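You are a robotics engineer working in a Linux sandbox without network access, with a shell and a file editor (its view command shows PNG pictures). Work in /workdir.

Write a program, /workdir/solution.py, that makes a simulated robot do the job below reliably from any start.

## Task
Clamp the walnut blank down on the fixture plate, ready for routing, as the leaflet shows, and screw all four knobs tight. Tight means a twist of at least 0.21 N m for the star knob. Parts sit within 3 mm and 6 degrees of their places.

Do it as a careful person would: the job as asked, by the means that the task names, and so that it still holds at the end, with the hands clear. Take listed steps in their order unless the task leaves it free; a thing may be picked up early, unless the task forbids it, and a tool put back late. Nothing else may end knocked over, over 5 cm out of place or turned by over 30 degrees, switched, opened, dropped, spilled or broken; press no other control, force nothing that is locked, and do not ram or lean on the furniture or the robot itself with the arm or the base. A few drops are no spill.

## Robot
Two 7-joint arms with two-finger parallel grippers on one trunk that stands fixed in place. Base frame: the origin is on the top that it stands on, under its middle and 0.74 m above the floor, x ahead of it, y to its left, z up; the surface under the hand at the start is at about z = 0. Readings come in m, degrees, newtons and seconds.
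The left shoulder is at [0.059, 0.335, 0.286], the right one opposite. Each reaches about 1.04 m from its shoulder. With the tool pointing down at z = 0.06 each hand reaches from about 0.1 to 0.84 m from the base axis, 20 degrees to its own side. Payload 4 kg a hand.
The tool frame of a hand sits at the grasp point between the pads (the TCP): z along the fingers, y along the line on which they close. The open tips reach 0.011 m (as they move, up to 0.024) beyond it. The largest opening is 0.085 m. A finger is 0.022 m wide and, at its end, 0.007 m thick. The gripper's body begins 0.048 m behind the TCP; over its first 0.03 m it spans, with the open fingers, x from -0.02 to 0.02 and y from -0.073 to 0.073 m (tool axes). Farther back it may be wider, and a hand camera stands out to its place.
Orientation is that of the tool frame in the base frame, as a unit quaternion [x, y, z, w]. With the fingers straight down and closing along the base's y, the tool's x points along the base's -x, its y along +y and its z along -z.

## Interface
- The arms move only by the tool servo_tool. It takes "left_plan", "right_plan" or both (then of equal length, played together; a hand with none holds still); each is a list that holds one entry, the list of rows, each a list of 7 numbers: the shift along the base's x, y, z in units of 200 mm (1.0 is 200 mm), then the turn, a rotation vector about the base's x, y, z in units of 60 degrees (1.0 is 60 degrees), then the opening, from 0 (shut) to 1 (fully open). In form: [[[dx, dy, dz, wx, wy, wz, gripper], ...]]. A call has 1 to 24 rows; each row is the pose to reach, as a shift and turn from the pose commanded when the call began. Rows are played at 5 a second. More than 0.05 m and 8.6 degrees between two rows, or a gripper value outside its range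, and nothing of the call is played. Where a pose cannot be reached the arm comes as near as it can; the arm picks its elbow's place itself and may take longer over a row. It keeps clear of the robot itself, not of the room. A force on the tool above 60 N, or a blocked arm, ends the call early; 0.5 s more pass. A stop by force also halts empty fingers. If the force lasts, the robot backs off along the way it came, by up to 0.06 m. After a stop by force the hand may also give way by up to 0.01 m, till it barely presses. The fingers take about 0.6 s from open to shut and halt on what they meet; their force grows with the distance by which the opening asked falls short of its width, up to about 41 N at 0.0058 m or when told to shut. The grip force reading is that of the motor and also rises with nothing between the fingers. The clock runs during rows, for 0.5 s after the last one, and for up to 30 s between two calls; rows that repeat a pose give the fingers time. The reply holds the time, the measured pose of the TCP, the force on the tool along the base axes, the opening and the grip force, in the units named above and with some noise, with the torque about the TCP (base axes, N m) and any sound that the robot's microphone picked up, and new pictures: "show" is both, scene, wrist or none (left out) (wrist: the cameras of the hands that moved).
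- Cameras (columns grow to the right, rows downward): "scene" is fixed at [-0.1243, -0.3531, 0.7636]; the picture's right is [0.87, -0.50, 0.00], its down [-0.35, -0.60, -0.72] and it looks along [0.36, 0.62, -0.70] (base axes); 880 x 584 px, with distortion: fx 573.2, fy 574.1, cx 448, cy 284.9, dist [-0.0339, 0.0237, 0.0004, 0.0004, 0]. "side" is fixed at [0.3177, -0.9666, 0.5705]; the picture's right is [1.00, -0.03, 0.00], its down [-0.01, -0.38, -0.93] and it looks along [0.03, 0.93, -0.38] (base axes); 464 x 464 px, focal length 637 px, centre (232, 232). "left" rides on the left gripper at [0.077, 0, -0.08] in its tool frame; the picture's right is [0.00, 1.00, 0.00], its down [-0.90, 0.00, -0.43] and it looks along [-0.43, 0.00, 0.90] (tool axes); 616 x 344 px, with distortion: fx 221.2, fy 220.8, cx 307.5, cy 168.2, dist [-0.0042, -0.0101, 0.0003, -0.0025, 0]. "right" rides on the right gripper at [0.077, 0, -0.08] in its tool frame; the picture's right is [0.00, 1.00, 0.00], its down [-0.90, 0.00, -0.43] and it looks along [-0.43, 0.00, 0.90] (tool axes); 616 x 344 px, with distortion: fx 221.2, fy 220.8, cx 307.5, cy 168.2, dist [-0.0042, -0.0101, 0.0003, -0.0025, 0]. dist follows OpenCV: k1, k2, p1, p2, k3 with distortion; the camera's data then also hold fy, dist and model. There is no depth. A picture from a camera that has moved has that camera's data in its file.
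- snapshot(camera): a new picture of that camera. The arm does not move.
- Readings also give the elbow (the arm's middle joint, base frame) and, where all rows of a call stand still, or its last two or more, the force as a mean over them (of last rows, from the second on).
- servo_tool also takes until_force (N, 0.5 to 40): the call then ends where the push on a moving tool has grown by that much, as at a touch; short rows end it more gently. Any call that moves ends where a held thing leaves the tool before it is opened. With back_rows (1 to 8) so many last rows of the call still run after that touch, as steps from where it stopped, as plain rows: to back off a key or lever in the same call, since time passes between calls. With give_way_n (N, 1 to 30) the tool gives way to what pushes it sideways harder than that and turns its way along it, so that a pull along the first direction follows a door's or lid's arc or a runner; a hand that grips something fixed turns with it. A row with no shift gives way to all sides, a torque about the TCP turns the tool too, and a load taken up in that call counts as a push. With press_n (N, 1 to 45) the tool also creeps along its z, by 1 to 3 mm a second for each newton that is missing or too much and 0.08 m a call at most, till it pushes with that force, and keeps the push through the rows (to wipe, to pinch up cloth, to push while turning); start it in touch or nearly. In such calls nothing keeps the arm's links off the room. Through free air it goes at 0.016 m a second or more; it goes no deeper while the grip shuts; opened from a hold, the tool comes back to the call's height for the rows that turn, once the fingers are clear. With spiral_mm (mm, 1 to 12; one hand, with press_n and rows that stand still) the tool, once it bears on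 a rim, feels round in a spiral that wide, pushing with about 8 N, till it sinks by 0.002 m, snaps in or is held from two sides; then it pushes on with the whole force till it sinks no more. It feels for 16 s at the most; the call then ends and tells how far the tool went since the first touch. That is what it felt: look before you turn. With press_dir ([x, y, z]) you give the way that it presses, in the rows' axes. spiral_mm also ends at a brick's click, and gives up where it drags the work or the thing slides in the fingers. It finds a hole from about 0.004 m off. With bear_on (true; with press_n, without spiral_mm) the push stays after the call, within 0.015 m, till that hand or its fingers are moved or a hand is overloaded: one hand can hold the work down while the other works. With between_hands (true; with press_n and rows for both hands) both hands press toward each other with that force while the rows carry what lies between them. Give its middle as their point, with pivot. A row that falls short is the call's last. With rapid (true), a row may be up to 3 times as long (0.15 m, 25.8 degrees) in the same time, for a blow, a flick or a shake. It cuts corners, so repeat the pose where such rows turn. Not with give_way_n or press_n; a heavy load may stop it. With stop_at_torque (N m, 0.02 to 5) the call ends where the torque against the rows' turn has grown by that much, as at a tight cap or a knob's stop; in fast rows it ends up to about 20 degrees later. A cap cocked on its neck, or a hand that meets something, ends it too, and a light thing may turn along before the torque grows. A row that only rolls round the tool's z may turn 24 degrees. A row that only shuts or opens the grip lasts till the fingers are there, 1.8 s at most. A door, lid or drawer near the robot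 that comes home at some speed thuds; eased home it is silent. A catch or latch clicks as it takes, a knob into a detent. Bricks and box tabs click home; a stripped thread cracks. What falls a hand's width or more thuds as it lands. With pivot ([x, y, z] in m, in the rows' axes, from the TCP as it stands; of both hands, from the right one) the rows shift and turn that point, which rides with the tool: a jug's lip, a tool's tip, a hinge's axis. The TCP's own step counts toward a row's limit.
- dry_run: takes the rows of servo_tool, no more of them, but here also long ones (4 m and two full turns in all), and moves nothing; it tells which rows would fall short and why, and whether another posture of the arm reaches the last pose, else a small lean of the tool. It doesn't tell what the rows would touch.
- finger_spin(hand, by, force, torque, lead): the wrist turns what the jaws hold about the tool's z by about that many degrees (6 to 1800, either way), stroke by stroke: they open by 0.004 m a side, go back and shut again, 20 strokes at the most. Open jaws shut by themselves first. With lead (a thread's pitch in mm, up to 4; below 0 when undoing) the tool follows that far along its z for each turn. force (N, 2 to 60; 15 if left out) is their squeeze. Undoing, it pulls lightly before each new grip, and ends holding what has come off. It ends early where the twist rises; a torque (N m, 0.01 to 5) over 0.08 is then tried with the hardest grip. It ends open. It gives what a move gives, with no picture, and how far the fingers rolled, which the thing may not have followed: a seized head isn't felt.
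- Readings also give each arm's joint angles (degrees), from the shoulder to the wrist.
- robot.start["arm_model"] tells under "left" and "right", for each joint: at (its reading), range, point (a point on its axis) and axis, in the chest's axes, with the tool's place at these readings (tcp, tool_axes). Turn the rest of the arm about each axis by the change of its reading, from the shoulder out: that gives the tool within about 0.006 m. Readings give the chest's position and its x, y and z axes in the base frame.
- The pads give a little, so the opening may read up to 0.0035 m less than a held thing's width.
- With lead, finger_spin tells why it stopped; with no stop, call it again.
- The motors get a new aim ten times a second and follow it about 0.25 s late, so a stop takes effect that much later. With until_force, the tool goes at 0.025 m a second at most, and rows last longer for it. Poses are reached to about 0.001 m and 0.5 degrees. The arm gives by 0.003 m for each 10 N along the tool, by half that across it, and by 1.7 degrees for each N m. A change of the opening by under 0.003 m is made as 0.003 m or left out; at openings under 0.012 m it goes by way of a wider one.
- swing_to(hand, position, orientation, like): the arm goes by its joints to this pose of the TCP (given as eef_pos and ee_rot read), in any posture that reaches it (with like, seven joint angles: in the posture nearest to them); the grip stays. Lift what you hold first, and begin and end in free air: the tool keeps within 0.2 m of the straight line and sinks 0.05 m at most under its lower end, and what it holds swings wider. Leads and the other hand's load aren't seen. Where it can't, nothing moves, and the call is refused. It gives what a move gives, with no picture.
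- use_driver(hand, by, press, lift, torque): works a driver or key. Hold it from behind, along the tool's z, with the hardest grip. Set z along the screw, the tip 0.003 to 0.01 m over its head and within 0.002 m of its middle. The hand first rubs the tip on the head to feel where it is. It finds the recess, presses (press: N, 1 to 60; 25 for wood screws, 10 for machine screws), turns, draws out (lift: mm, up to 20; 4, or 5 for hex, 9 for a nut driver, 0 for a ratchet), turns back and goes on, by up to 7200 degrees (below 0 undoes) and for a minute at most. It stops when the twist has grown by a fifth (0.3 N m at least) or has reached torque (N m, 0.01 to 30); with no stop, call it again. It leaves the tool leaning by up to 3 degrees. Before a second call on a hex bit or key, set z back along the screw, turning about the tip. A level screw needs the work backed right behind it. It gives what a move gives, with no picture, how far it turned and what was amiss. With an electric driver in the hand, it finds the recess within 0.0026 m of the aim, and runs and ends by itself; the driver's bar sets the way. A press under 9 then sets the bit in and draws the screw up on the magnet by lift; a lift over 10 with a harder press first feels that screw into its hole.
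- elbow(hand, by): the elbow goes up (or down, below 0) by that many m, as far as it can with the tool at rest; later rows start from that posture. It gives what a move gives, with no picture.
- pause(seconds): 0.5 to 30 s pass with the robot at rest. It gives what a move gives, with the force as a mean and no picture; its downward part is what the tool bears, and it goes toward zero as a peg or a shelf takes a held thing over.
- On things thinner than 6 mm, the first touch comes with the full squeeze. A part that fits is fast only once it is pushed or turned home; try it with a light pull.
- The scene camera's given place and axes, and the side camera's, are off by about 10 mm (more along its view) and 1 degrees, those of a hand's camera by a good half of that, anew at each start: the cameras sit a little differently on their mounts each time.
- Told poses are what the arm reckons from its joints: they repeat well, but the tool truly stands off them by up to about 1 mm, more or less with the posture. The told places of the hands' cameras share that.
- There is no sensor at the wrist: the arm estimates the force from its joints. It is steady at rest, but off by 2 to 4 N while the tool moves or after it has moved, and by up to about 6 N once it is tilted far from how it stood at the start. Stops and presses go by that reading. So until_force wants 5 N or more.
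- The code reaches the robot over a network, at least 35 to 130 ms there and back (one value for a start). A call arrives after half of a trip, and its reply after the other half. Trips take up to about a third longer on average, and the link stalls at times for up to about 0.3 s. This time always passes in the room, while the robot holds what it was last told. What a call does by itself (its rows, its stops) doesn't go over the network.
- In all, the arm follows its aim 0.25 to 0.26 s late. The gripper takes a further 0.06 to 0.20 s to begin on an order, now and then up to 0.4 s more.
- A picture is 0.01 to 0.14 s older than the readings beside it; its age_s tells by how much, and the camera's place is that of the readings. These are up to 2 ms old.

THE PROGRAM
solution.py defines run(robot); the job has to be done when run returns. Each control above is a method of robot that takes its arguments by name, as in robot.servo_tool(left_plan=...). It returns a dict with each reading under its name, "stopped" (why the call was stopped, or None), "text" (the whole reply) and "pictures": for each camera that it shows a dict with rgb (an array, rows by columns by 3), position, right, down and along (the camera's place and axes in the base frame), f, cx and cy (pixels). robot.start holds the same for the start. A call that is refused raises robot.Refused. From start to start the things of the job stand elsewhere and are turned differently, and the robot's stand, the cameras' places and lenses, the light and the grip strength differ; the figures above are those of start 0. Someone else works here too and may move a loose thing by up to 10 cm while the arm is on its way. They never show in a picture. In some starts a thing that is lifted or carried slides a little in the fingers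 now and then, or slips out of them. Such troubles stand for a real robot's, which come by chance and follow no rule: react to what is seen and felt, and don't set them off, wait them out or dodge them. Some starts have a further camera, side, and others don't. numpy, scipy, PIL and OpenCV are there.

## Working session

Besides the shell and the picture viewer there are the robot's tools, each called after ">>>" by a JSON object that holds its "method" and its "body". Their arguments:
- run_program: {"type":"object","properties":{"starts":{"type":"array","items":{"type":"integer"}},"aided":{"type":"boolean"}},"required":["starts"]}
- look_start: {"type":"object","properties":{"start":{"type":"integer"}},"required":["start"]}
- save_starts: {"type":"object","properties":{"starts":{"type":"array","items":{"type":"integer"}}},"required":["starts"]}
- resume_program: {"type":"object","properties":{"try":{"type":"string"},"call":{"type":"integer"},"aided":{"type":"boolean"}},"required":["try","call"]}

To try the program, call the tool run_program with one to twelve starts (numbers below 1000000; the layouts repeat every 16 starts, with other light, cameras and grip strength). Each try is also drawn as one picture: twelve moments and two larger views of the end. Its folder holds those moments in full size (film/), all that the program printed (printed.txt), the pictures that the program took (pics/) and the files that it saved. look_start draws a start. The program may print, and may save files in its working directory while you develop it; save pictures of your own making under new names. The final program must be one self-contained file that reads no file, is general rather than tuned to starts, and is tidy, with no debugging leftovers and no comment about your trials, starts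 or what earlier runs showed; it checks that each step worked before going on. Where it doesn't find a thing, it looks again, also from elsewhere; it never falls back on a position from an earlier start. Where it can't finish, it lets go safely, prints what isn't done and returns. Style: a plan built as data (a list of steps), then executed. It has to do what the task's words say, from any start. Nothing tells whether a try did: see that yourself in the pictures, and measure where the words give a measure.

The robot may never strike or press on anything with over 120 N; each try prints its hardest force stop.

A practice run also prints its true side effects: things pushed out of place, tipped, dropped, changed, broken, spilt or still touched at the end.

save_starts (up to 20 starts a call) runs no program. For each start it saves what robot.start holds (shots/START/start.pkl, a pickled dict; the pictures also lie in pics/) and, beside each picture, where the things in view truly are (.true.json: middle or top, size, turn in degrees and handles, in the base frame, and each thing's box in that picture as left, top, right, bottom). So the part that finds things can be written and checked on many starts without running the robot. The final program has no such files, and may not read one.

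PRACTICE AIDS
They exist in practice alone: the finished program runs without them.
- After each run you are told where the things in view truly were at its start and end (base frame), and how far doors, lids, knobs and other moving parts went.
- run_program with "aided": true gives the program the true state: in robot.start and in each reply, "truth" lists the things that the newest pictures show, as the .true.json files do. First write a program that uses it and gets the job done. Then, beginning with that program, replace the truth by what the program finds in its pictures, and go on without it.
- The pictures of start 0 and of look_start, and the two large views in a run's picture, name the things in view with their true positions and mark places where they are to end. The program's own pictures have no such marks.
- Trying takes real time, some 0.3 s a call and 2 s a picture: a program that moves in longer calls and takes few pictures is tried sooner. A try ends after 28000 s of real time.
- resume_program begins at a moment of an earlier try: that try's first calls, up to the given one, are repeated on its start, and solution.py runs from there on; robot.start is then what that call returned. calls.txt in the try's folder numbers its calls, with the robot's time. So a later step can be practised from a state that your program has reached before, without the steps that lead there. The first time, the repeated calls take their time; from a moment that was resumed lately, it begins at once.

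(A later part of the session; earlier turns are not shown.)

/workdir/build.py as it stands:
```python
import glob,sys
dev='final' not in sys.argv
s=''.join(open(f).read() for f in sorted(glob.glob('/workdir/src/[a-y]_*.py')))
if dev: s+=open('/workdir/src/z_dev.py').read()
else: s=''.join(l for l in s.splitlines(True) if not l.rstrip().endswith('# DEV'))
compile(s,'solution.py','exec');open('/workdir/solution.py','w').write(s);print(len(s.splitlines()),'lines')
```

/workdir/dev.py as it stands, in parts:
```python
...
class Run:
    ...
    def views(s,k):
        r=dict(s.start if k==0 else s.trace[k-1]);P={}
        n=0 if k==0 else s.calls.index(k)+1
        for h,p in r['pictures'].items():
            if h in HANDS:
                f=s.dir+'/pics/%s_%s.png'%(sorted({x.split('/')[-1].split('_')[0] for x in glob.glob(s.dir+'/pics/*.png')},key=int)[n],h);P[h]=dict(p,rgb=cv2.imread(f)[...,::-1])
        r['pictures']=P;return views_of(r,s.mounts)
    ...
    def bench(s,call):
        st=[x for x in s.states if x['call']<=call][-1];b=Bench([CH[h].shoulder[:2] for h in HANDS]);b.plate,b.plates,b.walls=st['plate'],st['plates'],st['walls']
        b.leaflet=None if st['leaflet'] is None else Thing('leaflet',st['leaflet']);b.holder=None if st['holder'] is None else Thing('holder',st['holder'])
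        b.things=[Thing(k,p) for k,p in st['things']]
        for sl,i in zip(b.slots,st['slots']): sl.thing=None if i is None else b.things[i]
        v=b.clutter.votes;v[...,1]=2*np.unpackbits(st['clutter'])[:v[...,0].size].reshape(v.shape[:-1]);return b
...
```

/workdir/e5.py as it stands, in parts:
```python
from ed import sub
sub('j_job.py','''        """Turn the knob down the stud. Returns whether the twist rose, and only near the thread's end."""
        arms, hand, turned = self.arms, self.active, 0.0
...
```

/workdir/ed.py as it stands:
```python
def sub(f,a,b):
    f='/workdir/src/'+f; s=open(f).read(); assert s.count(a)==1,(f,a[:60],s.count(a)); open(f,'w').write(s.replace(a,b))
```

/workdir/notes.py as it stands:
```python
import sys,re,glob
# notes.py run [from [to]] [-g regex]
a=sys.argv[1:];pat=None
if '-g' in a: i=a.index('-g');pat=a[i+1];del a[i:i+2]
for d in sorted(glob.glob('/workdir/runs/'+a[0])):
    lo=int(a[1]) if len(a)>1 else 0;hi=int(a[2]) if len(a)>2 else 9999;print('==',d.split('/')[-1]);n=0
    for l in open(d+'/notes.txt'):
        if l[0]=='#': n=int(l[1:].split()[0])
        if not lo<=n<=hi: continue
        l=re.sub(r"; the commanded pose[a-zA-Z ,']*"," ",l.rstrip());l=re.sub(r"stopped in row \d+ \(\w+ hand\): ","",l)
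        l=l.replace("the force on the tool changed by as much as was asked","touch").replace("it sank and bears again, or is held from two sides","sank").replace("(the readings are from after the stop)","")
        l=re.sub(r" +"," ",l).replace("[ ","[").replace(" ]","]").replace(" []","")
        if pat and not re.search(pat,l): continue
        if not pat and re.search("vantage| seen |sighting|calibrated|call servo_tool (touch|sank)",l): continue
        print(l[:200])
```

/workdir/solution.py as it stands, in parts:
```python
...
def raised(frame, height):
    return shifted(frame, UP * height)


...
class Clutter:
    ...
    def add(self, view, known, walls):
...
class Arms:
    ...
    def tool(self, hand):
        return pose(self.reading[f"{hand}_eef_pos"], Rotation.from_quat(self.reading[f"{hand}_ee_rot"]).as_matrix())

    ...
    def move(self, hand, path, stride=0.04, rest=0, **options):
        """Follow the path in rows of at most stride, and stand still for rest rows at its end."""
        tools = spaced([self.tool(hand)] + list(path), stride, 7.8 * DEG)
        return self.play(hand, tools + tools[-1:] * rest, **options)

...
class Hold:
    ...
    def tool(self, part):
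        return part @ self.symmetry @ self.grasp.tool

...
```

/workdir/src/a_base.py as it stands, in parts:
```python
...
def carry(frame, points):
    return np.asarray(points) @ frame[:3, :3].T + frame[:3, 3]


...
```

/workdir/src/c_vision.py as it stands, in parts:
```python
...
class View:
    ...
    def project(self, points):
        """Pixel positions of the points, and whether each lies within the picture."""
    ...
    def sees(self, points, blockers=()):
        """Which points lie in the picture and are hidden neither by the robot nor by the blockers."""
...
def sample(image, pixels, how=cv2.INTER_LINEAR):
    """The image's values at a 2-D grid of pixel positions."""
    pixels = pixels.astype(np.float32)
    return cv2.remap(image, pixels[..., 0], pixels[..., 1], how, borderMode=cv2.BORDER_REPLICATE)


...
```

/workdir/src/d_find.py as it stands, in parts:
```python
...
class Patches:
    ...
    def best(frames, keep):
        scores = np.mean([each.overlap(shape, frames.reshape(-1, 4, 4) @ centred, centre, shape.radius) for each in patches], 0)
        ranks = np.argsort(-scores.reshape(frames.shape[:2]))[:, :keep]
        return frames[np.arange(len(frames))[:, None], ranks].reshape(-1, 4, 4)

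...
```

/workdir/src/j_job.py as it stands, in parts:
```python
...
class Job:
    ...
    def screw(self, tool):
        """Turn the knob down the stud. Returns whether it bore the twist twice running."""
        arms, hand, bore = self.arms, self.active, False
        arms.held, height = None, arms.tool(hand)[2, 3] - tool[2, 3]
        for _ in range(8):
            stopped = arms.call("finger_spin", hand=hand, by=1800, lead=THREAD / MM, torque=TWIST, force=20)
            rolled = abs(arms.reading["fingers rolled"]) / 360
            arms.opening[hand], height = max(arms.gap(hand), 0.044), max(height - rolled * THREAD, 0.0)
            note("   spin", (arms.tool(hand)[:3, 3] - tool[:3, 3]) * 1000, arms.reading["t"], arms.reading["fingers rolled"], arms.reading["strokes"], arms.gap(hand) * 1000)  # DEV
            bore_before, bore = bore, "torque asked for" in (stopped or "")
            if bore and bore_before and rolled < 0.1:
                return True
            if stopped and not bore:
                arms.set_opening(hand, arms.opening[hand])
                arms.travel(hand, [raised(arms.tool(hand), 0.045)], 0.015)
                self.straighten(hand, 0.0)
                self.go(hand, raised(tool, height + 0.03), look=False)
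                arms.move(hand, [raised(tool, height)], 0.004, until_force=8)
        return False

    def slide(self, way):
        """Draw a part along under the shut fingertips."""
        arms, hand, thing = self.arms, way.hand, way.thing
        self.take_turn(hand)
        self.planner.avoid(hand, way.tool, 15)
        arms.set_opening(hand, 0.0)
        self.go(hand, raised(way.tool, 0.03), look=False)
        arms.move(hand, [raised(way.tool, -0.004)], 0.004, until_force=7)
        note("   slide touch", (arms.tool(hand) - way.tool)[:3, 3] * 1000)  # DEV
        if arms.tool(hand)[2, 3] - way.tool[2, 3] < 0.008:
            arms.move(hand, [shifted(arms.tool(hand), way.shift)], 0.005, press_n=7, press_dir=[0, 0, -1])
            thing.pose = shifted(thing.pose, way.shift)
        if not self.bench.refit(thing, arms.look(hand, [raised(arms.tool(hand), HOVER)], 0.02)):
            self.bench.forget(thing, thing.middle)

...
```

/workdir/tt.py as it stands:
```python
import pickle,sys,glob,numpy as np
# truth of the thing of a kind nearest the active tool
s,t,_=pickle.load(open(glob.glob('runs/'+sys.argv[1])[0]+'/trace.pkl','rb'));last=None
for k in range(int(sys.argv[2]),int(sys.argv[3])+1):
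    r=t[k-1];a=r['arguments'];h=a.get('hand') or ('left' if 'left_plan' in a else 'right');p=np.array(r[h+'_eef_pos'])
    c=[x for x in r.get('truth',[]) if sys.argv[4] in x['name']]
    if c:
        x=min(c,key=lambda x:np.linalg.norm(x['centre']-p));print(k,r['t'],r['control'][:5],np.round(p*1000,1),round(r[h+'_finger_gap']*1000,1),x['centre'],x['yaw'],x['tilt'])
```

>>> {"method": "run_program", "body": {"starts": [176,178,179,180,187], "aided": true}}

```text
start 176: the program ran to its end; ended at 1455 s after 356 calls; force stops 0; side effects: none; picture: runs/027_start176/film.png
truly, at the start (base frame, m): locating pin middle [0.26, 0.536, 0.029], turned -90.0 degrees; locating pin middle [0.26, 0.484, 0.029], turned -90.0 degrees; walnut blank middle [0.153, 0.573, 0.01], turned 50.0 degrees; heel block middle [0.44, 0.562, 0.017], turned 44.0 degrees; strap clamp middle [0.526, -0.042, 0.006], turned 67.0 degrees; heel block middle [0.326, 0.403, 0.017], turned 0.0 degrees; strap clamp middle [0.402, 0.063, 0.006], turned -115.0 degrees; heel block middle [0.369, 0.53, 0.017], turned -12.0 degrees; strap clamp middle [0.439, -0.139, 0.006], turned 92.0 degrees; heel block middle [0.437, 0.477, 0.017], turned -48.0 degrees; strap clamp middle [0.175, -0.109, 0.006], turned -135.0 degrees; star knob middle [0.166, 0.27, 0.014], turned -86.0 degrees; star knob middle [0.212, -0.025, 0.014], turned 27.0 degrees; star knob middle [0.122, 0.13, 0.014], turned 35.0 degrees; star knob middle [0.353, -0.05, 0.014], turned 128.0 degrees; fixture leaflet middle [0.618, 0.253, 0.133], turned -90.0 degrees
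truly, at the end (base frame, m): locating pin middle [0.37, 0.136, 0.035], turned 136.0 degrees; locating pin middle [0.37, 0.304, 0.035], turned -135.0 degrees; walnut blank middle [0.37, 0.219, 0.034], turned -90.0 degrees; heel block middle [0.45, 0.265, 0.033], turned 90.0 degrees; strap clamp middle [0.316, 0.175, 0.049], turned 89.0 degrees; heel block middle [0.29, 0.265, 0.033], turned -90.0 degrees; strap clamp middle [0.424, 0.265, 0.049], turned -90.0 degrees; heel block middle [0.29, 0.175, 0.033], turned -90.0 degrees; strap clamp middle [0.317, 0.265, 0.049], turned 90.0 degrees; heel block middle [0.45, 0.176, 0.033], turned -91.0 degrees; strap clamp middle [0.424, 0.175, 0.049], turned -90.0 degrees; star knob middle [0.418, 0.265, 0.068], turned 82.0 degrees; star knob middle [0.322, 0.265, 0.068], turned 85.0 degrees; star knob middle [0.322, 0.175, 0.068], turned 81.0 degrees; star knob middle [0.418, 0.175, 0.068], turned -157.0 degrees; pale stave middle [0.263, -0.345, 0.067], turned -180.0 degrees
Trying again: the part slipped out of the fingers.
Trying again: the part slipped out of the fingers.
Trying again: the part slipped out of the fingers.
The blank is clamped and all four knobs are tight.
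real 1631 cpu 176 sim 1455

start 178: the program ran to its end; ended at 1414 s after 325 calls; force stops 0; side effects: none; picture: runs/027_start178/film.png
truly, at the start (base frame, m): locating pin middle [0.21, 0.286, 0.029], turned -90.0 degrees; locating pin middle [0.21, 0.234, 0.029], turned -90.0 degrees; walnut blank middle [0.328, 0.152, 0.01], turned 2.0 degrees; heel block middle [0.434, 0.257, 0.017], turned -33.0 degrees; strap clamp middle [0.125, -0.025, 0.006], turned -29.0 degrees; heel block middle [0.542, 0.222, 0.017], turned -155.0 degrees; strap clamp middle [0.256, -0.34, 0.006], turned -85.0 degrees; heel block middle [0.178, 0.15, 0.017], turned 150.0 degrees; strap clamp middle [0.054, -0.13, 0.006], turned 171.0 degrees; heel block middle [0.031, 0.193, 0.017], turned 115.0 degrees; strap clamp middle [0.515, -0.326, 0.006], turned -8.0 degrees; star knob middle [0.166, -0.17, 0.014], turned 19.0 degrees; star knob middle [0.123, -0.232, 0.014], turned -69.0 degrees; star knob middle [0.167, -0.114, 0.014], turned 92.0 degrees; star knob middle [0.152, -0.354, 0.014], turned -35.0 degrees; fixture leaflet middle [0.574, -0.048, 0.133], turned -89.0 degrees
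truly, at the end (base frame, m): locating pin middle [0.32, -0.114, 0.035], turned -113.0 degrees; locating pin middle [0.32, 0.054, 0.035], turned -112.0 degrees; walnut blank middle [0.32, -0.031, 0.034], turned 90.0 degrees; heel block middle [0.4, -0.075, 0.033], turned -90.0 degrees; strap clamp middle [0.266, -0.075, 0.049], turned 90.0 degrees; heel block middle [0.24, -0.075, 0.033], turned -90.0 degrees; strap clamp middle [0.373, -0.076, 0.049], turned -90.0 degrees; heel block middle [0.4, 0.015, 0.033], turned 90.0 degrees; strap clamp middle [0.374, 0.015, 0.049], turned -90.0 degrees; heel block middle [0.24, 0.015, 0.033], turned -90.0 degrees; strap clamp middle [0.266, 0.015, 0.049], turned 91.0 degrees; star knob middle [0.368, 0.015, 0.068], turned 98.0 degrees; star knob middle [0.272, 0.015, 0.068], turned -44.0 degrees; star knob middle [0.272, -0.075, 0.068], turned 86.0 degrees; star knob middle [0.368, -0.075, 0.068], turned 118.0 degrees; pale stave middle [0.213, -0.595, 0.067], turned -180.0 degrees
The blank is clamped and all four knobs are tight.
real 1612 cpu 148 sim 1414

start 179: the program ran to its end; ended at 1346 s after 306 calls; force stops 0; side effects: none; picture: runs/027_start179/film.png
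truly, at the start (base frame, m): locating pin middle [0.21, 0.286, 0.029], turned -90.0 degrees; locating pin middle [0.21, 0.234, 0.029], turned -90.0 degrees; walnut blank middle [0.421, 0.349, 0.01], turned 10.0 degrees; heel block middle [0.087, 0.102, 0.017], turned 28.0 degrees; strap clamp middle [0.21, -0.208, 0.006], turned 49.0 degrees; heel block middle [0.277, 0.219, 0.017], turned -172.0 degrees; strap clamp middle [0.182, -0.099, 0.006], turned 17.0 degrees; heel block middle [0.185, 0.411, 0.017], turned -60.0 degrees; strap clamp middle [0.11, -0.165, 0.006], turned -166.0 degrees; heel block middle [0.403, 0.195, 0.017], turned -132.0 degrees; strap clamp middle [0.39, -0.381, 0.006], turned 148.0 degrees; star knob middle [0.325, -0.245, 0.014], turned 3.0 degrees; star knob middle [0.108, -0.259, 0.014], turned 173.0 degrees; star knob middle [0.261, -0.294, 0.014], turned -79.0 degrees; star knob middle [0.41, -0.275, 0.014], turned -95.0 degrees; fixture leaflet middle [0.579, -0.067, 0.133], turned -90.0 degrees
truly, at the end (base frame, m): locating pin middle [0.32, -0.114, 0.035], turned -112.0 degrees; locating pin middle [0.32, 0.054, 0.035], turned -112.0 degrees; walnut blank middle [0.32, -0.03, 0.034], turned -90.0 degrees; heel block middle [0.4, -0.075, 0.033], turned -90.0 degrees; strap clamp middle [0.266, -0.076, 0.049], turned 90.0 degrees; heel block middle [0.24, 0.015, 0.033], turned 90.0 degrees; strap clamp middle [0.374, -0.075, 0.049], turned -90.0 degrees; heel block middle [0.24, -0.075, 0.033], turned 90.0 degrees; strap clamp middle [0.374, 0.015, 0.049], turned -90.0 degrees; heel block middle [0.4, 0.015, 0.033], turned -89.0 degrees; strap clamp middle [0.266, 0.014, 0.049], turned 90.0 degrees; star knob middle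 [0.368, 0.015, 0.068], turned 95.0 degrees; star knob middle [0.368, -0.075, 0.068], turned -112.0 degrees; star knob middle [0.272, -0.075, 0.068], turned -43.0 degrees; star knob middle [0.272, 0.015, 0.068], turned -39.0 degrees; pale stave middle [0.213, -0.595, 0.067], turned -180.0 degrees
The blank is clamped and all four knobs are tight.
real 1466 cpu 122 sim 1346

start 180: the program ran to its end; ended at 1201 s after 274 calls; force stops 0; side effects: none; picture: runs/027_start180/film.png
truly, at the start (base frame, m): locating pin middle [0.21, 0.286, 0.029], turned -90.0 degrees; locating pin middle [0.21, 0.234, 0.029], turned -90.0 degrees; walnut blank middle [0.288, 0.163, 0.01], turned -178.0 degrees; heel block middle [0.368, 0.38, 0.017], turned -43.0 degrees; strap clamp middle [0.445, -0.283, 0.006], turned 180.0 degrees; heel block middle [0.501, 0.319, 0.017], turned -83.0 degrees; strap clamp middle [0.201, -0.334, 0.006], turned -82.0 degrees; heel block middle [0.324, 0.275, 0.017], turned -26.0 degrees; strap clamp middle [0.122, 0.008, 0.006], turned 100.0 degrees; heel block middle [0.097, 0.127, 0.017], turned -66.0 degrees; strap clamp middle [0.41, -0.384, 0.006], turned -45.0 degrees; star knob middle [0.137, -0.223, 0.014], turned 160.0 degrees; star knob middle [0.141, -0.099, 0.014], turned -36.0 degrees; star knob middle [0.326, -0.214, 0.014], turned -118.0 degrees; star knob middle [0.331, -0.312, 0.014], turned 88.0 degrees; fixture leaflet middle [0.584, -0.03, 0.133], turned -90.0 degrees
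truly, at the end (base frame, m): locating pin middle [0.32, -0.114, 0.035], turned -112.0 degrees; locating pin middle [0.32, 0.054, 0.035], turned -113.0 degrees; walnut blank middle [0.32, -0.03, 0.034], turned -90.0 degrees; heel block middle [0.24, 0.015, 0.033], turned -90.0 degrees; strap clamp middle [0.266, 0.015, 0.049], turned 90.0 degrees; heel block middle [0.24, -0.075, 0.033], turned -91.0 degrees; strap clamp middle [0.374, 0.014, 0.049], turned -90.0 degrees; heel block middle [0.4, 0.015, 0.033], turned -90.0 degrees; strap clamp middle [0.266, -0.075, 0.049], turned 90.0 degrees; heel block middle [0.4, -0.075, 0.033], turned -90.0 degrees; strap clamp middle [0.374, -0.075, 0.049], turned -90.0 degrees; star knob middle [0.368, -0.075, 0.068], turned 160.0 degrees; star knob middle [0.272, -0.075, 0.068], turned 29.0 degrees; star knob middle [0.368, 0.015, 0.068], turned -27.0 degrees; star knob middle [0.272, 0.015, 0.068], turned 137.0 degrees; pale stave middle [0.213, -0.595, 0.067], turned -180.0 degrees
The blank is clamped and all four knobs are tight.
real 1288 cpu 91 sim 1201

start 187: the program ran to its end; ended at 1357 s after 315 calls; force stops 0; side effects: none; picture: runs/027_start187/film.png
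truly, at the start (base frame, m): locating pin middle [0.21, 0.286, 0.029], turned -90.0 degrees; locating pin middle [0.21, 0.234, 0.029], turned -90.0 degrees; walnut blank middle [0.321, 0.155, 0.01], turned 7.0 degrees; heel block middle [0.209, 0.335, 0.017], turned -17.0 degrees; strap clamp middle [0.086, 0.084, 0.006], turned 33.0 degrees; heel block middle [0.334, 0.245, 0.017], turned -7.0 degrees; strap clamp middle [0.267, -0.238, 0.006], turned -167.0 degrees; heel block middle [0.092, 0.206, 0.017], turned 18.0 degrees; strap clamp middle [0.096, -0.228, 0.006], turned -104.0 degrees; heel block middle [0.304, 0.383, 0.017], turned -99.0 degrees; strap clamp middle [0.389, -0.347, 0.006], turned 133.0 degrees; star knob middle [0.162, -0.15, 0.014], turned -33.0 degrees; star knob middle [0.223, -0.333, 0.014], turned 150.0 degrees; star knob middle [0.144, -0.39, 0.014], turned 94.0 degrees; star knob middle [0.645, -0.253, 0.014], turned 159.0 degrees; fixture leaflet middle [0.547, 0.032, 0.133], turned -89.0 degrees
truly, at the end (base frame, m): locating pin middle [0.32, -0.114, 0.035], turned -112.0 degrees; locating pin middle [0.32, 0.054, 0.035], turned -112.0 degrees; walnut blank middle [0.32, -0.029, 0.034], turned 90.0 degrees; heel block middle [0.4, -0.075, 0.033], turned 90.0 degrees; strap clamp middle [0.374, -0.075, 0.049], turned -90.0 degrees; heel block middle [0.4, 0.015, 0.033], turned 90.0 degrees; strap clamp middle [0.373, 0.016, 0.049], turned -90.0 degrees; heel block middle [0.24, -0.075, 0.033], turned -90.0 degrees; strap clamp middle [0.266, 0.015, 0.049], turned 90.0 degrees; heel block middle [0.24, 0.015, 0.033], turned -90.0 degrees; strap clamp middle [0.267, -0.075, 0.049], turned 90.0 degrees; star knob middle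 [0.272, -0.075, 0.068], turned 72.0 degrees; star knob middle [0.368, 0.015, 0.068], turned -146.0 degrees; star knob middle [0.272, 0.015, 0.068], turned -45.0 degrees; star knob middle [0.368, -0.075, 0.068], turned 56.0 degrees; pale stave middle [0.213, -0.595, 0.067], turned -180.0 degrees
The blank is clamped and all four knobs are tight.
real 1465 cpu 125 sim 1357
```

```bash
cd /workdir; ls v | head -50; python3 notes.py "027*" -g 'TROUBLE|slide touch|stray|in slot| move .*cost [2-9][0-9]' | cut -c1-140; cat > t46.py <<'E'
from dev import *
R=Run('027_start180');b=R.bench(400);L=b.leaflet.pose
u,v=np.meshgrid(np.linspace(0.215,-0.215,1500),np.linspace(1.0,0,1000))
P=carry(L,np.stack([v*0.144,u,v*0.265],-1));best=[]
for k in [0]+R.calls[:20]:
    for w in R.views(k):
        px,ins=w.project(P[::50,::50]);s=w.sees(P[::50,::50].reshape(-1,3)).mean();area=cv2.contourArea(cv2.convexHull(px[ins].astype(np.float32))) if ins.sum()>3 else 0
        best.append((s*area,k,w))
best.sort(key=lambda x:-x[0]);print([(round(a),k) for a,k,_ in best[:5]])
w=best[0][2];cv2.imwrite('v/a.png',sample(w.rgb[...,::-1].copy(),w.project(P)[0],cv2.INTER_CUBIC))
E
python3 t46.py
```

```text
a.png
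b.png
drift.pkl
lay.png
o1.txt
o2.txt
src_bak1
src_bak2
src_bak3
== 027_start176
#40 TROUBLE the part slipped out of the fingers
#43 in slot [0.44, 0.45, 0.71] [10.8, 10.7, 2.3] [377.66 298.3 35.03]
#43 stray ('pin', array([369.15, 358.83, 25.46]), np.float64(0.34), 'tilt 9')
#134 TROUBLE the part slipped out of the fingers
#137 stray ('block', array([369.71, 529.52, 16.87]), np.float64(0.66), 'tilt 0')
#141 stray ('block', array([369.73, 529.33, 17.09]), np.float64(0.73), 'tilt 0')
#179 TROUBLE the part slipped out of the fingers
#183 stray ('strap', array([492.37, 15.17, 6.14]), np.float64(0.78), 'tilt 0')
#229 move strap left [439.1 -138.52 6.] -> [447.6 7.6 0.] cost 24.9 lean [15] 24.0 34.0 to tilt 0
== 027_start178
#189 slide touch [-0.4 -0.25 -3.88]
#195 stray ('strap', array([429.54, -346.6 , 6.38]), np.float64(0.86), 'tilt 0')
#198 stray ('strap', array([429.68, -346.86, 6.02]), np.float64(0.75), 'tilt 0')
#288 move knob right [152.3 -355.17 13.5] -> [357. 175. 0.] cost 21.0 lean [30] 30.0 40.0 to tilt 0
== 027_start179
#36 stray ('block', array([184.03, 410.17, 16.55]), np.float64(0.6), 'tilt 0')
#41 stray ('block', array([185.17, 409.86, 16.56]), np.float64(0.65), 'tilt 0')
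#262 move knob left [108.31 -260.74 13.5] -> [355. 177. 0.] cost 20.0 lean [30] 30.0 40.0 to tilt 0
== 027_start180
== 027_start187
#239 move knob right [144.45 -390.53 13.5] -> [357. 175. 0.] cost 22.8 lean [30] 30.0 40.0 to tilt 0
#271 move knob left [644.98 -252.09 13.5] -> [357. 175. 0.] cost 26.7 lean [45] 30.0 40.0 to tilt 0
[(33919, 0), (29767, 0), (22349, 26), (19744, 15), (18979, 10)]
```

View /workdir/v/a.png

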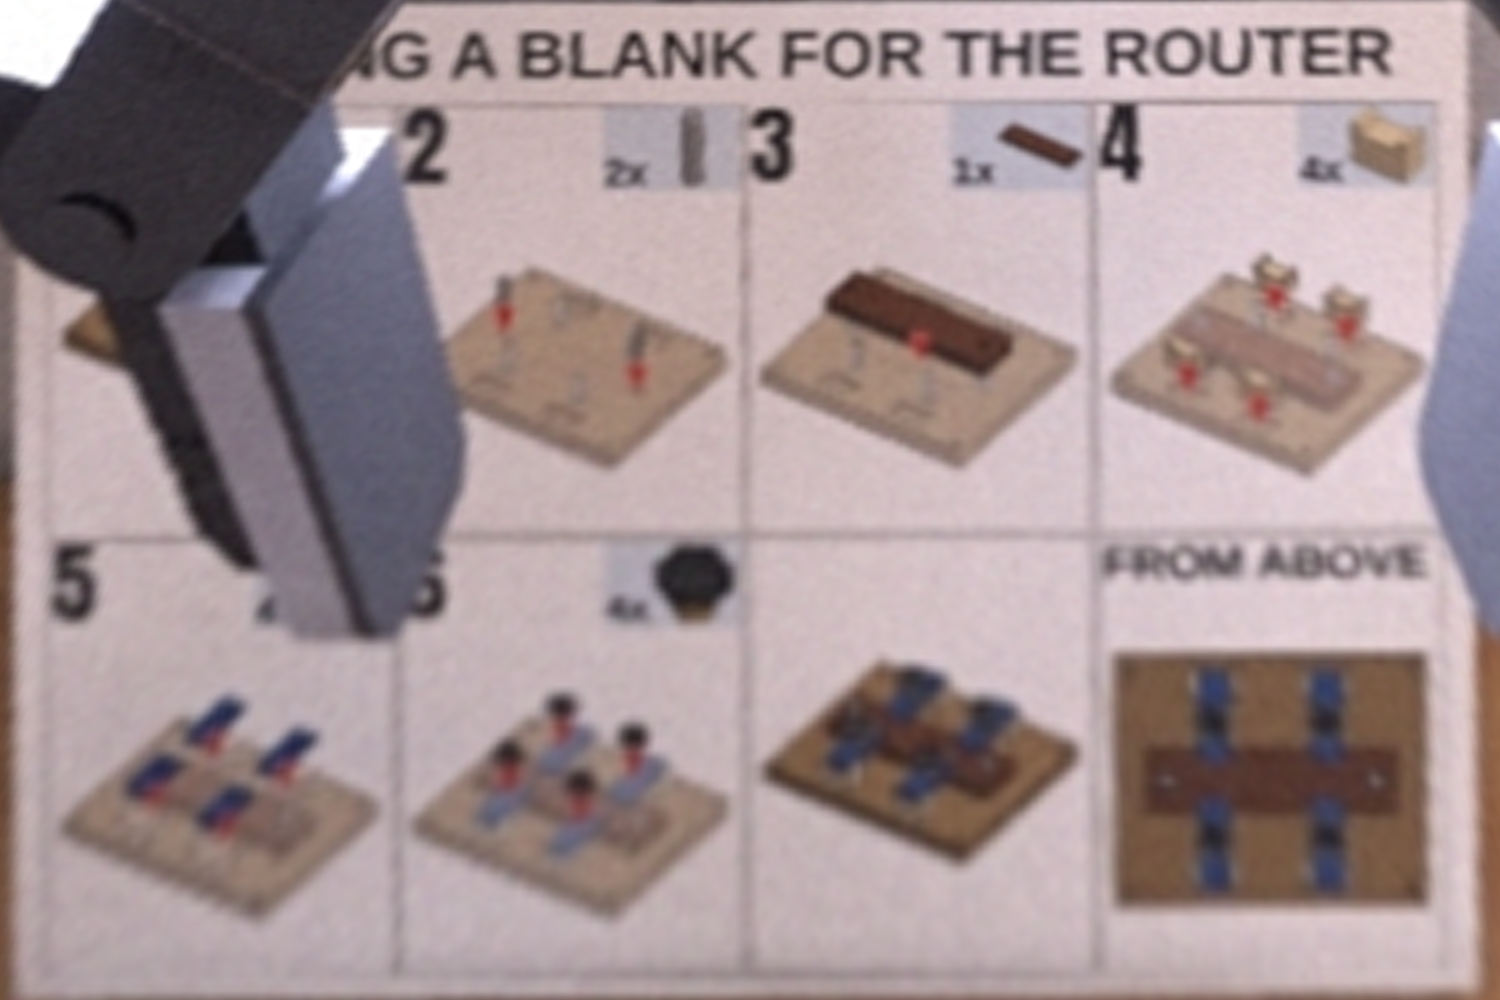

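```bash
cd /workdir; python3 notes.py 027_start176 31 62 | grep -v "straighten"; python3 tt.py 027_start176 36 56 pin; python3 notes.py 027_start178 183 200 | grep -v "straighten"; grep "seen block" runs/027_start179/notes.txt runs/026_start165/notes.txt
```

```text
== 027_start176
#34 refit pin 0.73 [0.28 -2.5 -0.] 0.0
#37 at grasp [0.14 0.22 -0.07 -0.09 -0.07 0.01]
#38 gap 12.0 12.0
#40 call servo_tool the held thing left the tool
#40 TROUBLE the part slipped out of the fingers
#43 in slot [0.44, 0.45, 0.71] [10.8, 10.7, 2.3] [377.66 298.3 35.03]
#43 candidate pin [366.06 359.81 50.66] (np.float64(0.34), array([0.52, 0.54, 0.16, 1.]))
#43 candidate pin [278.63 333.26 26.74] (np.float32(0.05), array([0.18, 0.17, 0. , 1.]))
#43 candidate pin [460.49 333.16 25.5] (np.float32(0.07), array([0.27, 0.16, 0. , 1.]))
#43 stray ('pin', array([369.15, 358.83, 25.46]), np.float64(0.34), 'tilt 9')
#43 move pin left [258.97 484.94 29.03] -> [0. 84. 10.] cost 3.0 lean [15] 12.0 22.0
#45 refit pin 0.79 [-0.96 -1.63 -0.01] 0.0
#48 at grasp [0.26 0.43 -0.57 -0.04 0.08 -0.1]
#49 gap 12.0 12.0
#51 slide pin 0.0
#51 aim 0.81 [-0.21 -0.47 0.52]
#53 settle [0.74 0.47 -0.11]
#54 settle [-0.46 -0.23 0.49]
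#55 settle [-0.06 -0.13 -0.41]
#56 down [-0.75 -0.07 0.52 -0.11 -0.01 0.31] None
#58 shows pin 0.5 1.0 0.0 [-0.81 0.44 0.03 0.01 -0. -0.]
#58 STEP fit pin 2 of 2 172.7
#58 move pin left [369.15 358.83 25.46] -> [193. 69. 0.] cost 15.3 lean [8] 12.0 22.0 to tilt 0
#59 refit pin 0.91 [0.03 0.68 -0.02] 0.0
#62 at grasp [0.16 -0.11 0.2 0.11 0.2 -0.16]
36 123.0 servo [261.4 537.3 108. ] 22.5 [0.26, 0.536, 0.029] -90.0 0
37 125.8 servo [261.9 537.1  58.1] 22.5 [0.26, 0.536, 0.029] -90.0 0
38 127.2 servo [261.9 537.2  58.1] 12.0 [0.26, 0.535, 0.029] -90.0 0
39 128.6 servo [262.2 537.2  76.4] 12.0 [0.261, 0.535, 0.048] -90.0 0
40 131.8 servo [372.2 317.9  99.1] 0.0 [0.367, 0.358, 0.025] -135.0 4
41 133.6 servo [372.3 317.8 147.8] 84.9 [0.367, 0.359, 0.025] -135.0 0
42 137.5 servo [452.7 306.8 112.6] 84.9 [0.367, 0.359, 0.025] -135.0 0
43 140.9 servo [405.3 392.8 114.2] 84.9 [0.367, 0.359, 0.025] -135.0 0
44 148.3 servo [405.3 392.8 114.1] 21.9 [0.367, 0.359, 0.025] -135.0 0
45 152.9 servo [260.7 488.1 123.6] 21.9 [0.26, 0.484, 0.029] -90.0 0
46 152.9 dry_r [260.7 488.1 123.6] 21.9 [0.26, 0.484, 0.029] -90.0 0
47 153.8 servo [261.  485.9 107.1] 21.9 [0.26, 0.484, 0.029] -90.0 0
48 156.6 servo [261.2 486.   58.6] 21.9 [0.26, 0.484, 0.029] -90.0 0
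49 158.0 servo [261.2 486.   58.7] 12.0 [0.26, 0.484, 0.029] -90.0 0
50 159.4 servo [260.8 485.5  76.8] 12.0 [0.26, 0.484, 0.047] -90.0 0
51 163.0 servo [373.1 305.6  94.8] 12.0 [0.371, 0.305, 0.065] -135.0 0
52 164.2 servo [373.3 304.3  83.6] 12.0 [0.371, 0.304, 0.054] -135.0 0
53 165.2 servo [374.  305.2  83.6] 12.0 [0.372, 0.305, 0.054] -135.0 0
54 166.2 servo [372.8 304.5  84.2] 12.0 [0.371, 0.304, 0.055] -135.0 0
55 167.1 servo [373.2 304.6  83.3] 12.0 [0.371, 0.304, 0.054] -135.0 0
56 169.5 servo [372.4 304.8  64.4] 12.0 [0.37, 0.304, 0.035] -135.0 0
== 027_start178
#189 slide touch [-0.4 -0.25 -3.88]
#191 refit strap 0.01 [3.58 6.94 0.] 173.7
#195 candidate strap [430.58 -342.79 10.01] (np.float64(0.86), array([0.84, 0.86, 0.37, 1.15]))
#195 stray ('strap', array([429.54, -346.6 , 6.38]), np.float64(0.86), 'tilt 0')
#198 candidate strap [431.89 -339.78 12.73] (np.float64(0.75), array([0.73, 0.85, 0.12, 1.15]))
#198 candidate strap [429.98 -346.15 -0.47] (np.float64(0.75), array([0.73, 0.86, 0.13, 1.15]))
#198 stray ('strap', array([429.68, -346.86, 6.02]), np.float64(0.75), 'tilt 0')
#198 move strap right [429.68 -346.86 6.02] -> [-48. 45. 43.] cost 11.0 lean [0] 24.0 34.0
#200 refit strap 0.9 [-0.3 -0.63 0.] -0.1
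runs/027_start179/notes.txt:#33    seen block [ 86.26 100.53] 28.1 0.64
runs/027_start179/notes.txt:#33    seen block [275.39 219.09] 8.6 0.63
runs/027_start179/notes.txt:#33    seen block [404.19 194.17] 48.7 0.52
runs/027_start179/notes.txt:#33    seen block [183.84 410.13] 121.3 0.47
runs/027_start179/notes.txt:#33    seen block [ 500.13 -555.12] 91.2 0.27
runs/027_start179/notes.txt:#33    seen block [ 536.27 -584.82] 138.2 0.24
runs/027_start179/notes.txt:#33    seen block [ 561.49 -529.86] 11.3 0.21
runs/027_start179/notes.txt:#33    seen block [ 500.97 -654.24] 90.2 0.21
runs/027_start179/notes.txt:#33    seen block [ 586.61 -529.08] 170.7 0.18
runs/027_start179/notes.txt:#33    seen block [ 640.67 -540.56] 0.5 0.18
runs/026_start165/notes.txt:#30    seen block [297.76 413.52] 12.1 0.63
runs/026_start165/notes.txt:#30    seen block [157.48  76.05] 78.1 0.56
runs/026_start165/notes.txt:#30    seen block [291.9  273.21] 7.1 0.49
runs/026_start165/notes.txt:#30    seen block [161.74 230.27] 116.0 0.45
runs/026_start165/notes.txt:#30    seen block [ 498.01 -559.18] 90.1 0.29
runs/026_start165/notes.txt:#30    seen block [ 291.23 -626.15] 69.9 0.28
runs/026_start165/notes.txt:#30    seen block [ 533.52 -584.56] 136.4 0.28
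runs/026_start165/notes.txt:#30    seen block [ 659.46 -541.82] -0.7 0.22
runs/026_start165/notes.txt:#30    seen block [ 585.9  -541.61] 179.3 0.17
runs/026_start165/notes.txt:#30    seen block [708.66 376.82] 87.5 0.0
```

```bash
cd /workdir; python3 - <<'E'
from ed import sub
sub('j_job.py','''        arms.move(hand, [raised(way.tool, -0.004)], 0.004, until_force=7)
''','''        touched = arms.move(hand, [raised(way.tool, -0.006)], 0.004, until_force=7)
''')
sub('j_job.py','''        if arms.tool(hand)[2, 3] - way.tool[2, 3] < 0.008:''','''        if touched and arms.tool(hand)[2, 3] - way.tool[2, 3] < 0.008:''')
sub('j_job.py','''abs(arms.reading["fingers rolled"]) / 360''','''abs(arms.reading.get("fingers rolled", 0)) / 360''')
E
grep -n '' src/[a-y]_*.py | grep -v '# DEV$' | awk -F: '{l=$0; sub(/^[^:]*:[^:]*:/,"",l); if (length(l)>120) print $1":"$2":"l}' | sed 's#src/##'; python3 build.py final; python3 -m pyflakes solution.py 2>&1 | head; python3 - <<'E'
import re,ast
s=open('/workdir/solution.py').read();T=ast.parse(s);names=set()
for n in ast.walk(T):
    if isinstance(n,(ast.FunctionDef,ast.ClassDef)): names.add(n.name)
    if isinstance(n,ast.Name) and isinstance(n.ctx,ast.Store): names.add(n.id)
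    if isinstance(n,ast.Attribute) and isinstance(n.ctx,ast.Store): names.add(n.attr)
    if isinstance(n,ast.arg): names.add(n.arg)
print([n for n in names if len(re.findall(r'\b'+n+r'\b',s))<2])
E
```

```text
b_shapes.py:181:    for radius, z, x in ((3.6, 17, 0), (5.5, HOLDER_FLOOR + 49.6, HOLDER_PINS), (5.5, HOLDER_FLOOR + 49.6, -HOLDER_PINS)):
b_shapes.py:228:PALM = Solid(np.vstack([oblong(20, 30, -64), oblong(31, 38, -84), circle(40, -110, count=12), circle(42, -150, count=12)]))
b_shapes.py:229:HOUSINGS = [Solid(slab(17, 22, -118, -72, 90)), Solid(slab(25, 12, -140, -105, 60)), Solid(slab(19, 22, -148, -98, -57)),
c_vision.py:232:        rows = [weight @ difference(nudged(level(plate), x[6:]), nudged(told, x[:6]) @ seen) for told, seen, weight in terms]
d_find.py:31:        dents = np.clip(cv2.morphologyEx(sample(shade, pixels), cv2.MORPH_BLACKHAT, np.ones((11, 11))), 0, 0.35) * inside
d_find.py:270:        scores = np.mean([each.overlap(shape, frames.reshape(-1, 4, 4) @ centred, centre, shape.radius) for each in patches], 0)
d_find.py:297:    starts += [(pose(centre - UP * 0.05), spread(3, 3, 3, 0.1, 0.1, 0.1), 1.15)] * int(kind == "pin" and centre[2] > 0.042)
d_find.py:324:        apart = [np.linalg.norm(centre - other) - 0.008 for other in tried] + [solid.distance(centre) for solid in alike]
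g_grasps.py:50:    "strap": [(180, 0, 0), (90, 0, 0), (-90, 0, 0), (0, -90, 0)], "knob": [(180, 0, 0), (90, 0, 0), (64, 0, 0)]}.items()}
g_grasps.py:74:    "strap": [(side * Y, 24, (-44, 0, 0), (22, 0, 12), 3.5, {(-2, 0, 6): 0, (10, 0, 6): 2, (-16, 0, 6): 1, (-30, 0, 6): 3})
g_grasps.py:76:             + [(side * X, 75, (-6.5, -12, 0), (-6.5, 12, 4), 2.4, {(-6.5, y, 4): 6 + abs(y) / 4 for y in (0, 5, -5, 9, -9)})
g_grasps.py:78:             + [(side * UP, 12, (-44, -12, 0), (17, 12, 0), 8, {(x, 0, 6): 1 - x / 15 for x in (0, -15)}) for side in (1, -1)],
g_grasps.py:134:            + [at("strap", i * STUD_X, j * STUD_Y, clamp_level, 90 + 90 * i, STUD_TOP - clamp_level) for i, j in CORNERS]
h_planner.py:74:        apart = cdist(centres.reshape(-1, 3), others).reshape(len(joints), len(radii), -1) - other_radii - radii[:, None]
h_planner.py:83:        return np.vstack([joints for joints, _ in solved]), np.concatenate([self.joint_cost(hand, *each, space) for each in solved])
h_planner.py:129:            costs, hold = self.hold_costs(hand, kind, poses, space, turns(24) if kind == "knob" else SYMMETRIES[kind], grasps)
h_planner.py:138:                moves.append(Move(thing, hold(0, g), seats[hand][1](s, g), free[s], np.inf if thing.leaning else total[s, g]))
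h_planner.py:168:        return np.min([self.hold_costs(hand, kind, poses, space, SYMMETRIES[kind], grasps_of(kind))[0].min(1) for hand in HANDS], 0)
h_planner.py:175:            onward = self.ease(thing.kind, [thing.pose], bench.space(thing, other))[0] if other is not thing and apart < 0.04 else np.inf
h_planner.py:177:                costs, hold = self.hold_costs(hand, other.kind, [other.pose], bench.space(other), SYMMETRIES[other.kind], grasps_of(other.kind))
h_planner.py:188:        swept = [space.overlaps(np.array([pose(share * shift) for shift in shifts]), points)[0] for share in (0.3, 0.65, 1)]
h_planner.py:193:        tools = np.array([pose(top, pointing_down(yaw * DEG, tilt * DEG)) @ pose((0.011 * np.sign(tilt), 0, -tip_reach(0)))
h_planner.py:217:        ease = [ramp(np.abs(np.linalg.norm(points[..., :2] - self.arms.chains[hand].shoulder[:2], axis=2) - 0.46), 0.24, 0.12)
h_planner.py:227:        return [flat_pose(*spot) @ yaw @ rest for spot in spots for rest in RESTS[kind] + TOPPLING.get(kind, []) for yaw in yaws]
h_planner.py:241:        """A tool pose, turned otherwise than the earlier ones, whose camera sees the spot at about that slant; and its cost."""
h_planner.py:248:            costs.append(7 * (1 + 3 * slant) * (np.arccos(-sight[2]) - slant) ** 2 + abs(aside) + 0.02 * tilt + 14 * alike)
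h_planner.py:280:        harm = np.isinf(self.joint_cost(hand, joints, chain.room(joints), space)) & np.isfinite(planned) & (drift > 12 * DEG)
h_planner.py:298:            joints = np.vstack([np.linspace(a, b, 2 + int(np.abs(b - a).max() / (1.5 * DEG))) for a, b in zip(way, way[1:])])
i_bench.py:64:        return lambda points: self.likely(points) * ramp(np.linalg.norm((points - spot)[..., :2], axis=-1), 1.3 * reach, reach)
i_bench.py:84:                self.things += [Thing("pin", self.holder.pose @ flat_pose(side * HOLDER_PINS * MM, 0, HOLDER_FLOOR * MM))
i_bench.py:97:                tries = [[self.sighted(Thing(kind, raised(home, lift)), view) for view in views] for lift in (0, 0.003, 0.006)]
i_bench.py:151:            if thing is not target and thing.kind != "pin" and near and in_sight and self.sighted(thing, view).score < 0.35:
i_bench.py:162:        seen = fit(SHAPES["plate"], plate, [view], spread(1.5, 1.5, 0.4, 0.1, 0.1, 0.2), goal, self.solids(plate=False), (3, 2, 1.5))
j_job.py:48:        self.planner = Planner(self.arms, self.bench, {view.hand: inverse(view.tool) @ view.told for view in self.views})
2271 lines
python3.13: No module named pyflakes
['__post_init__', 'words']
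```

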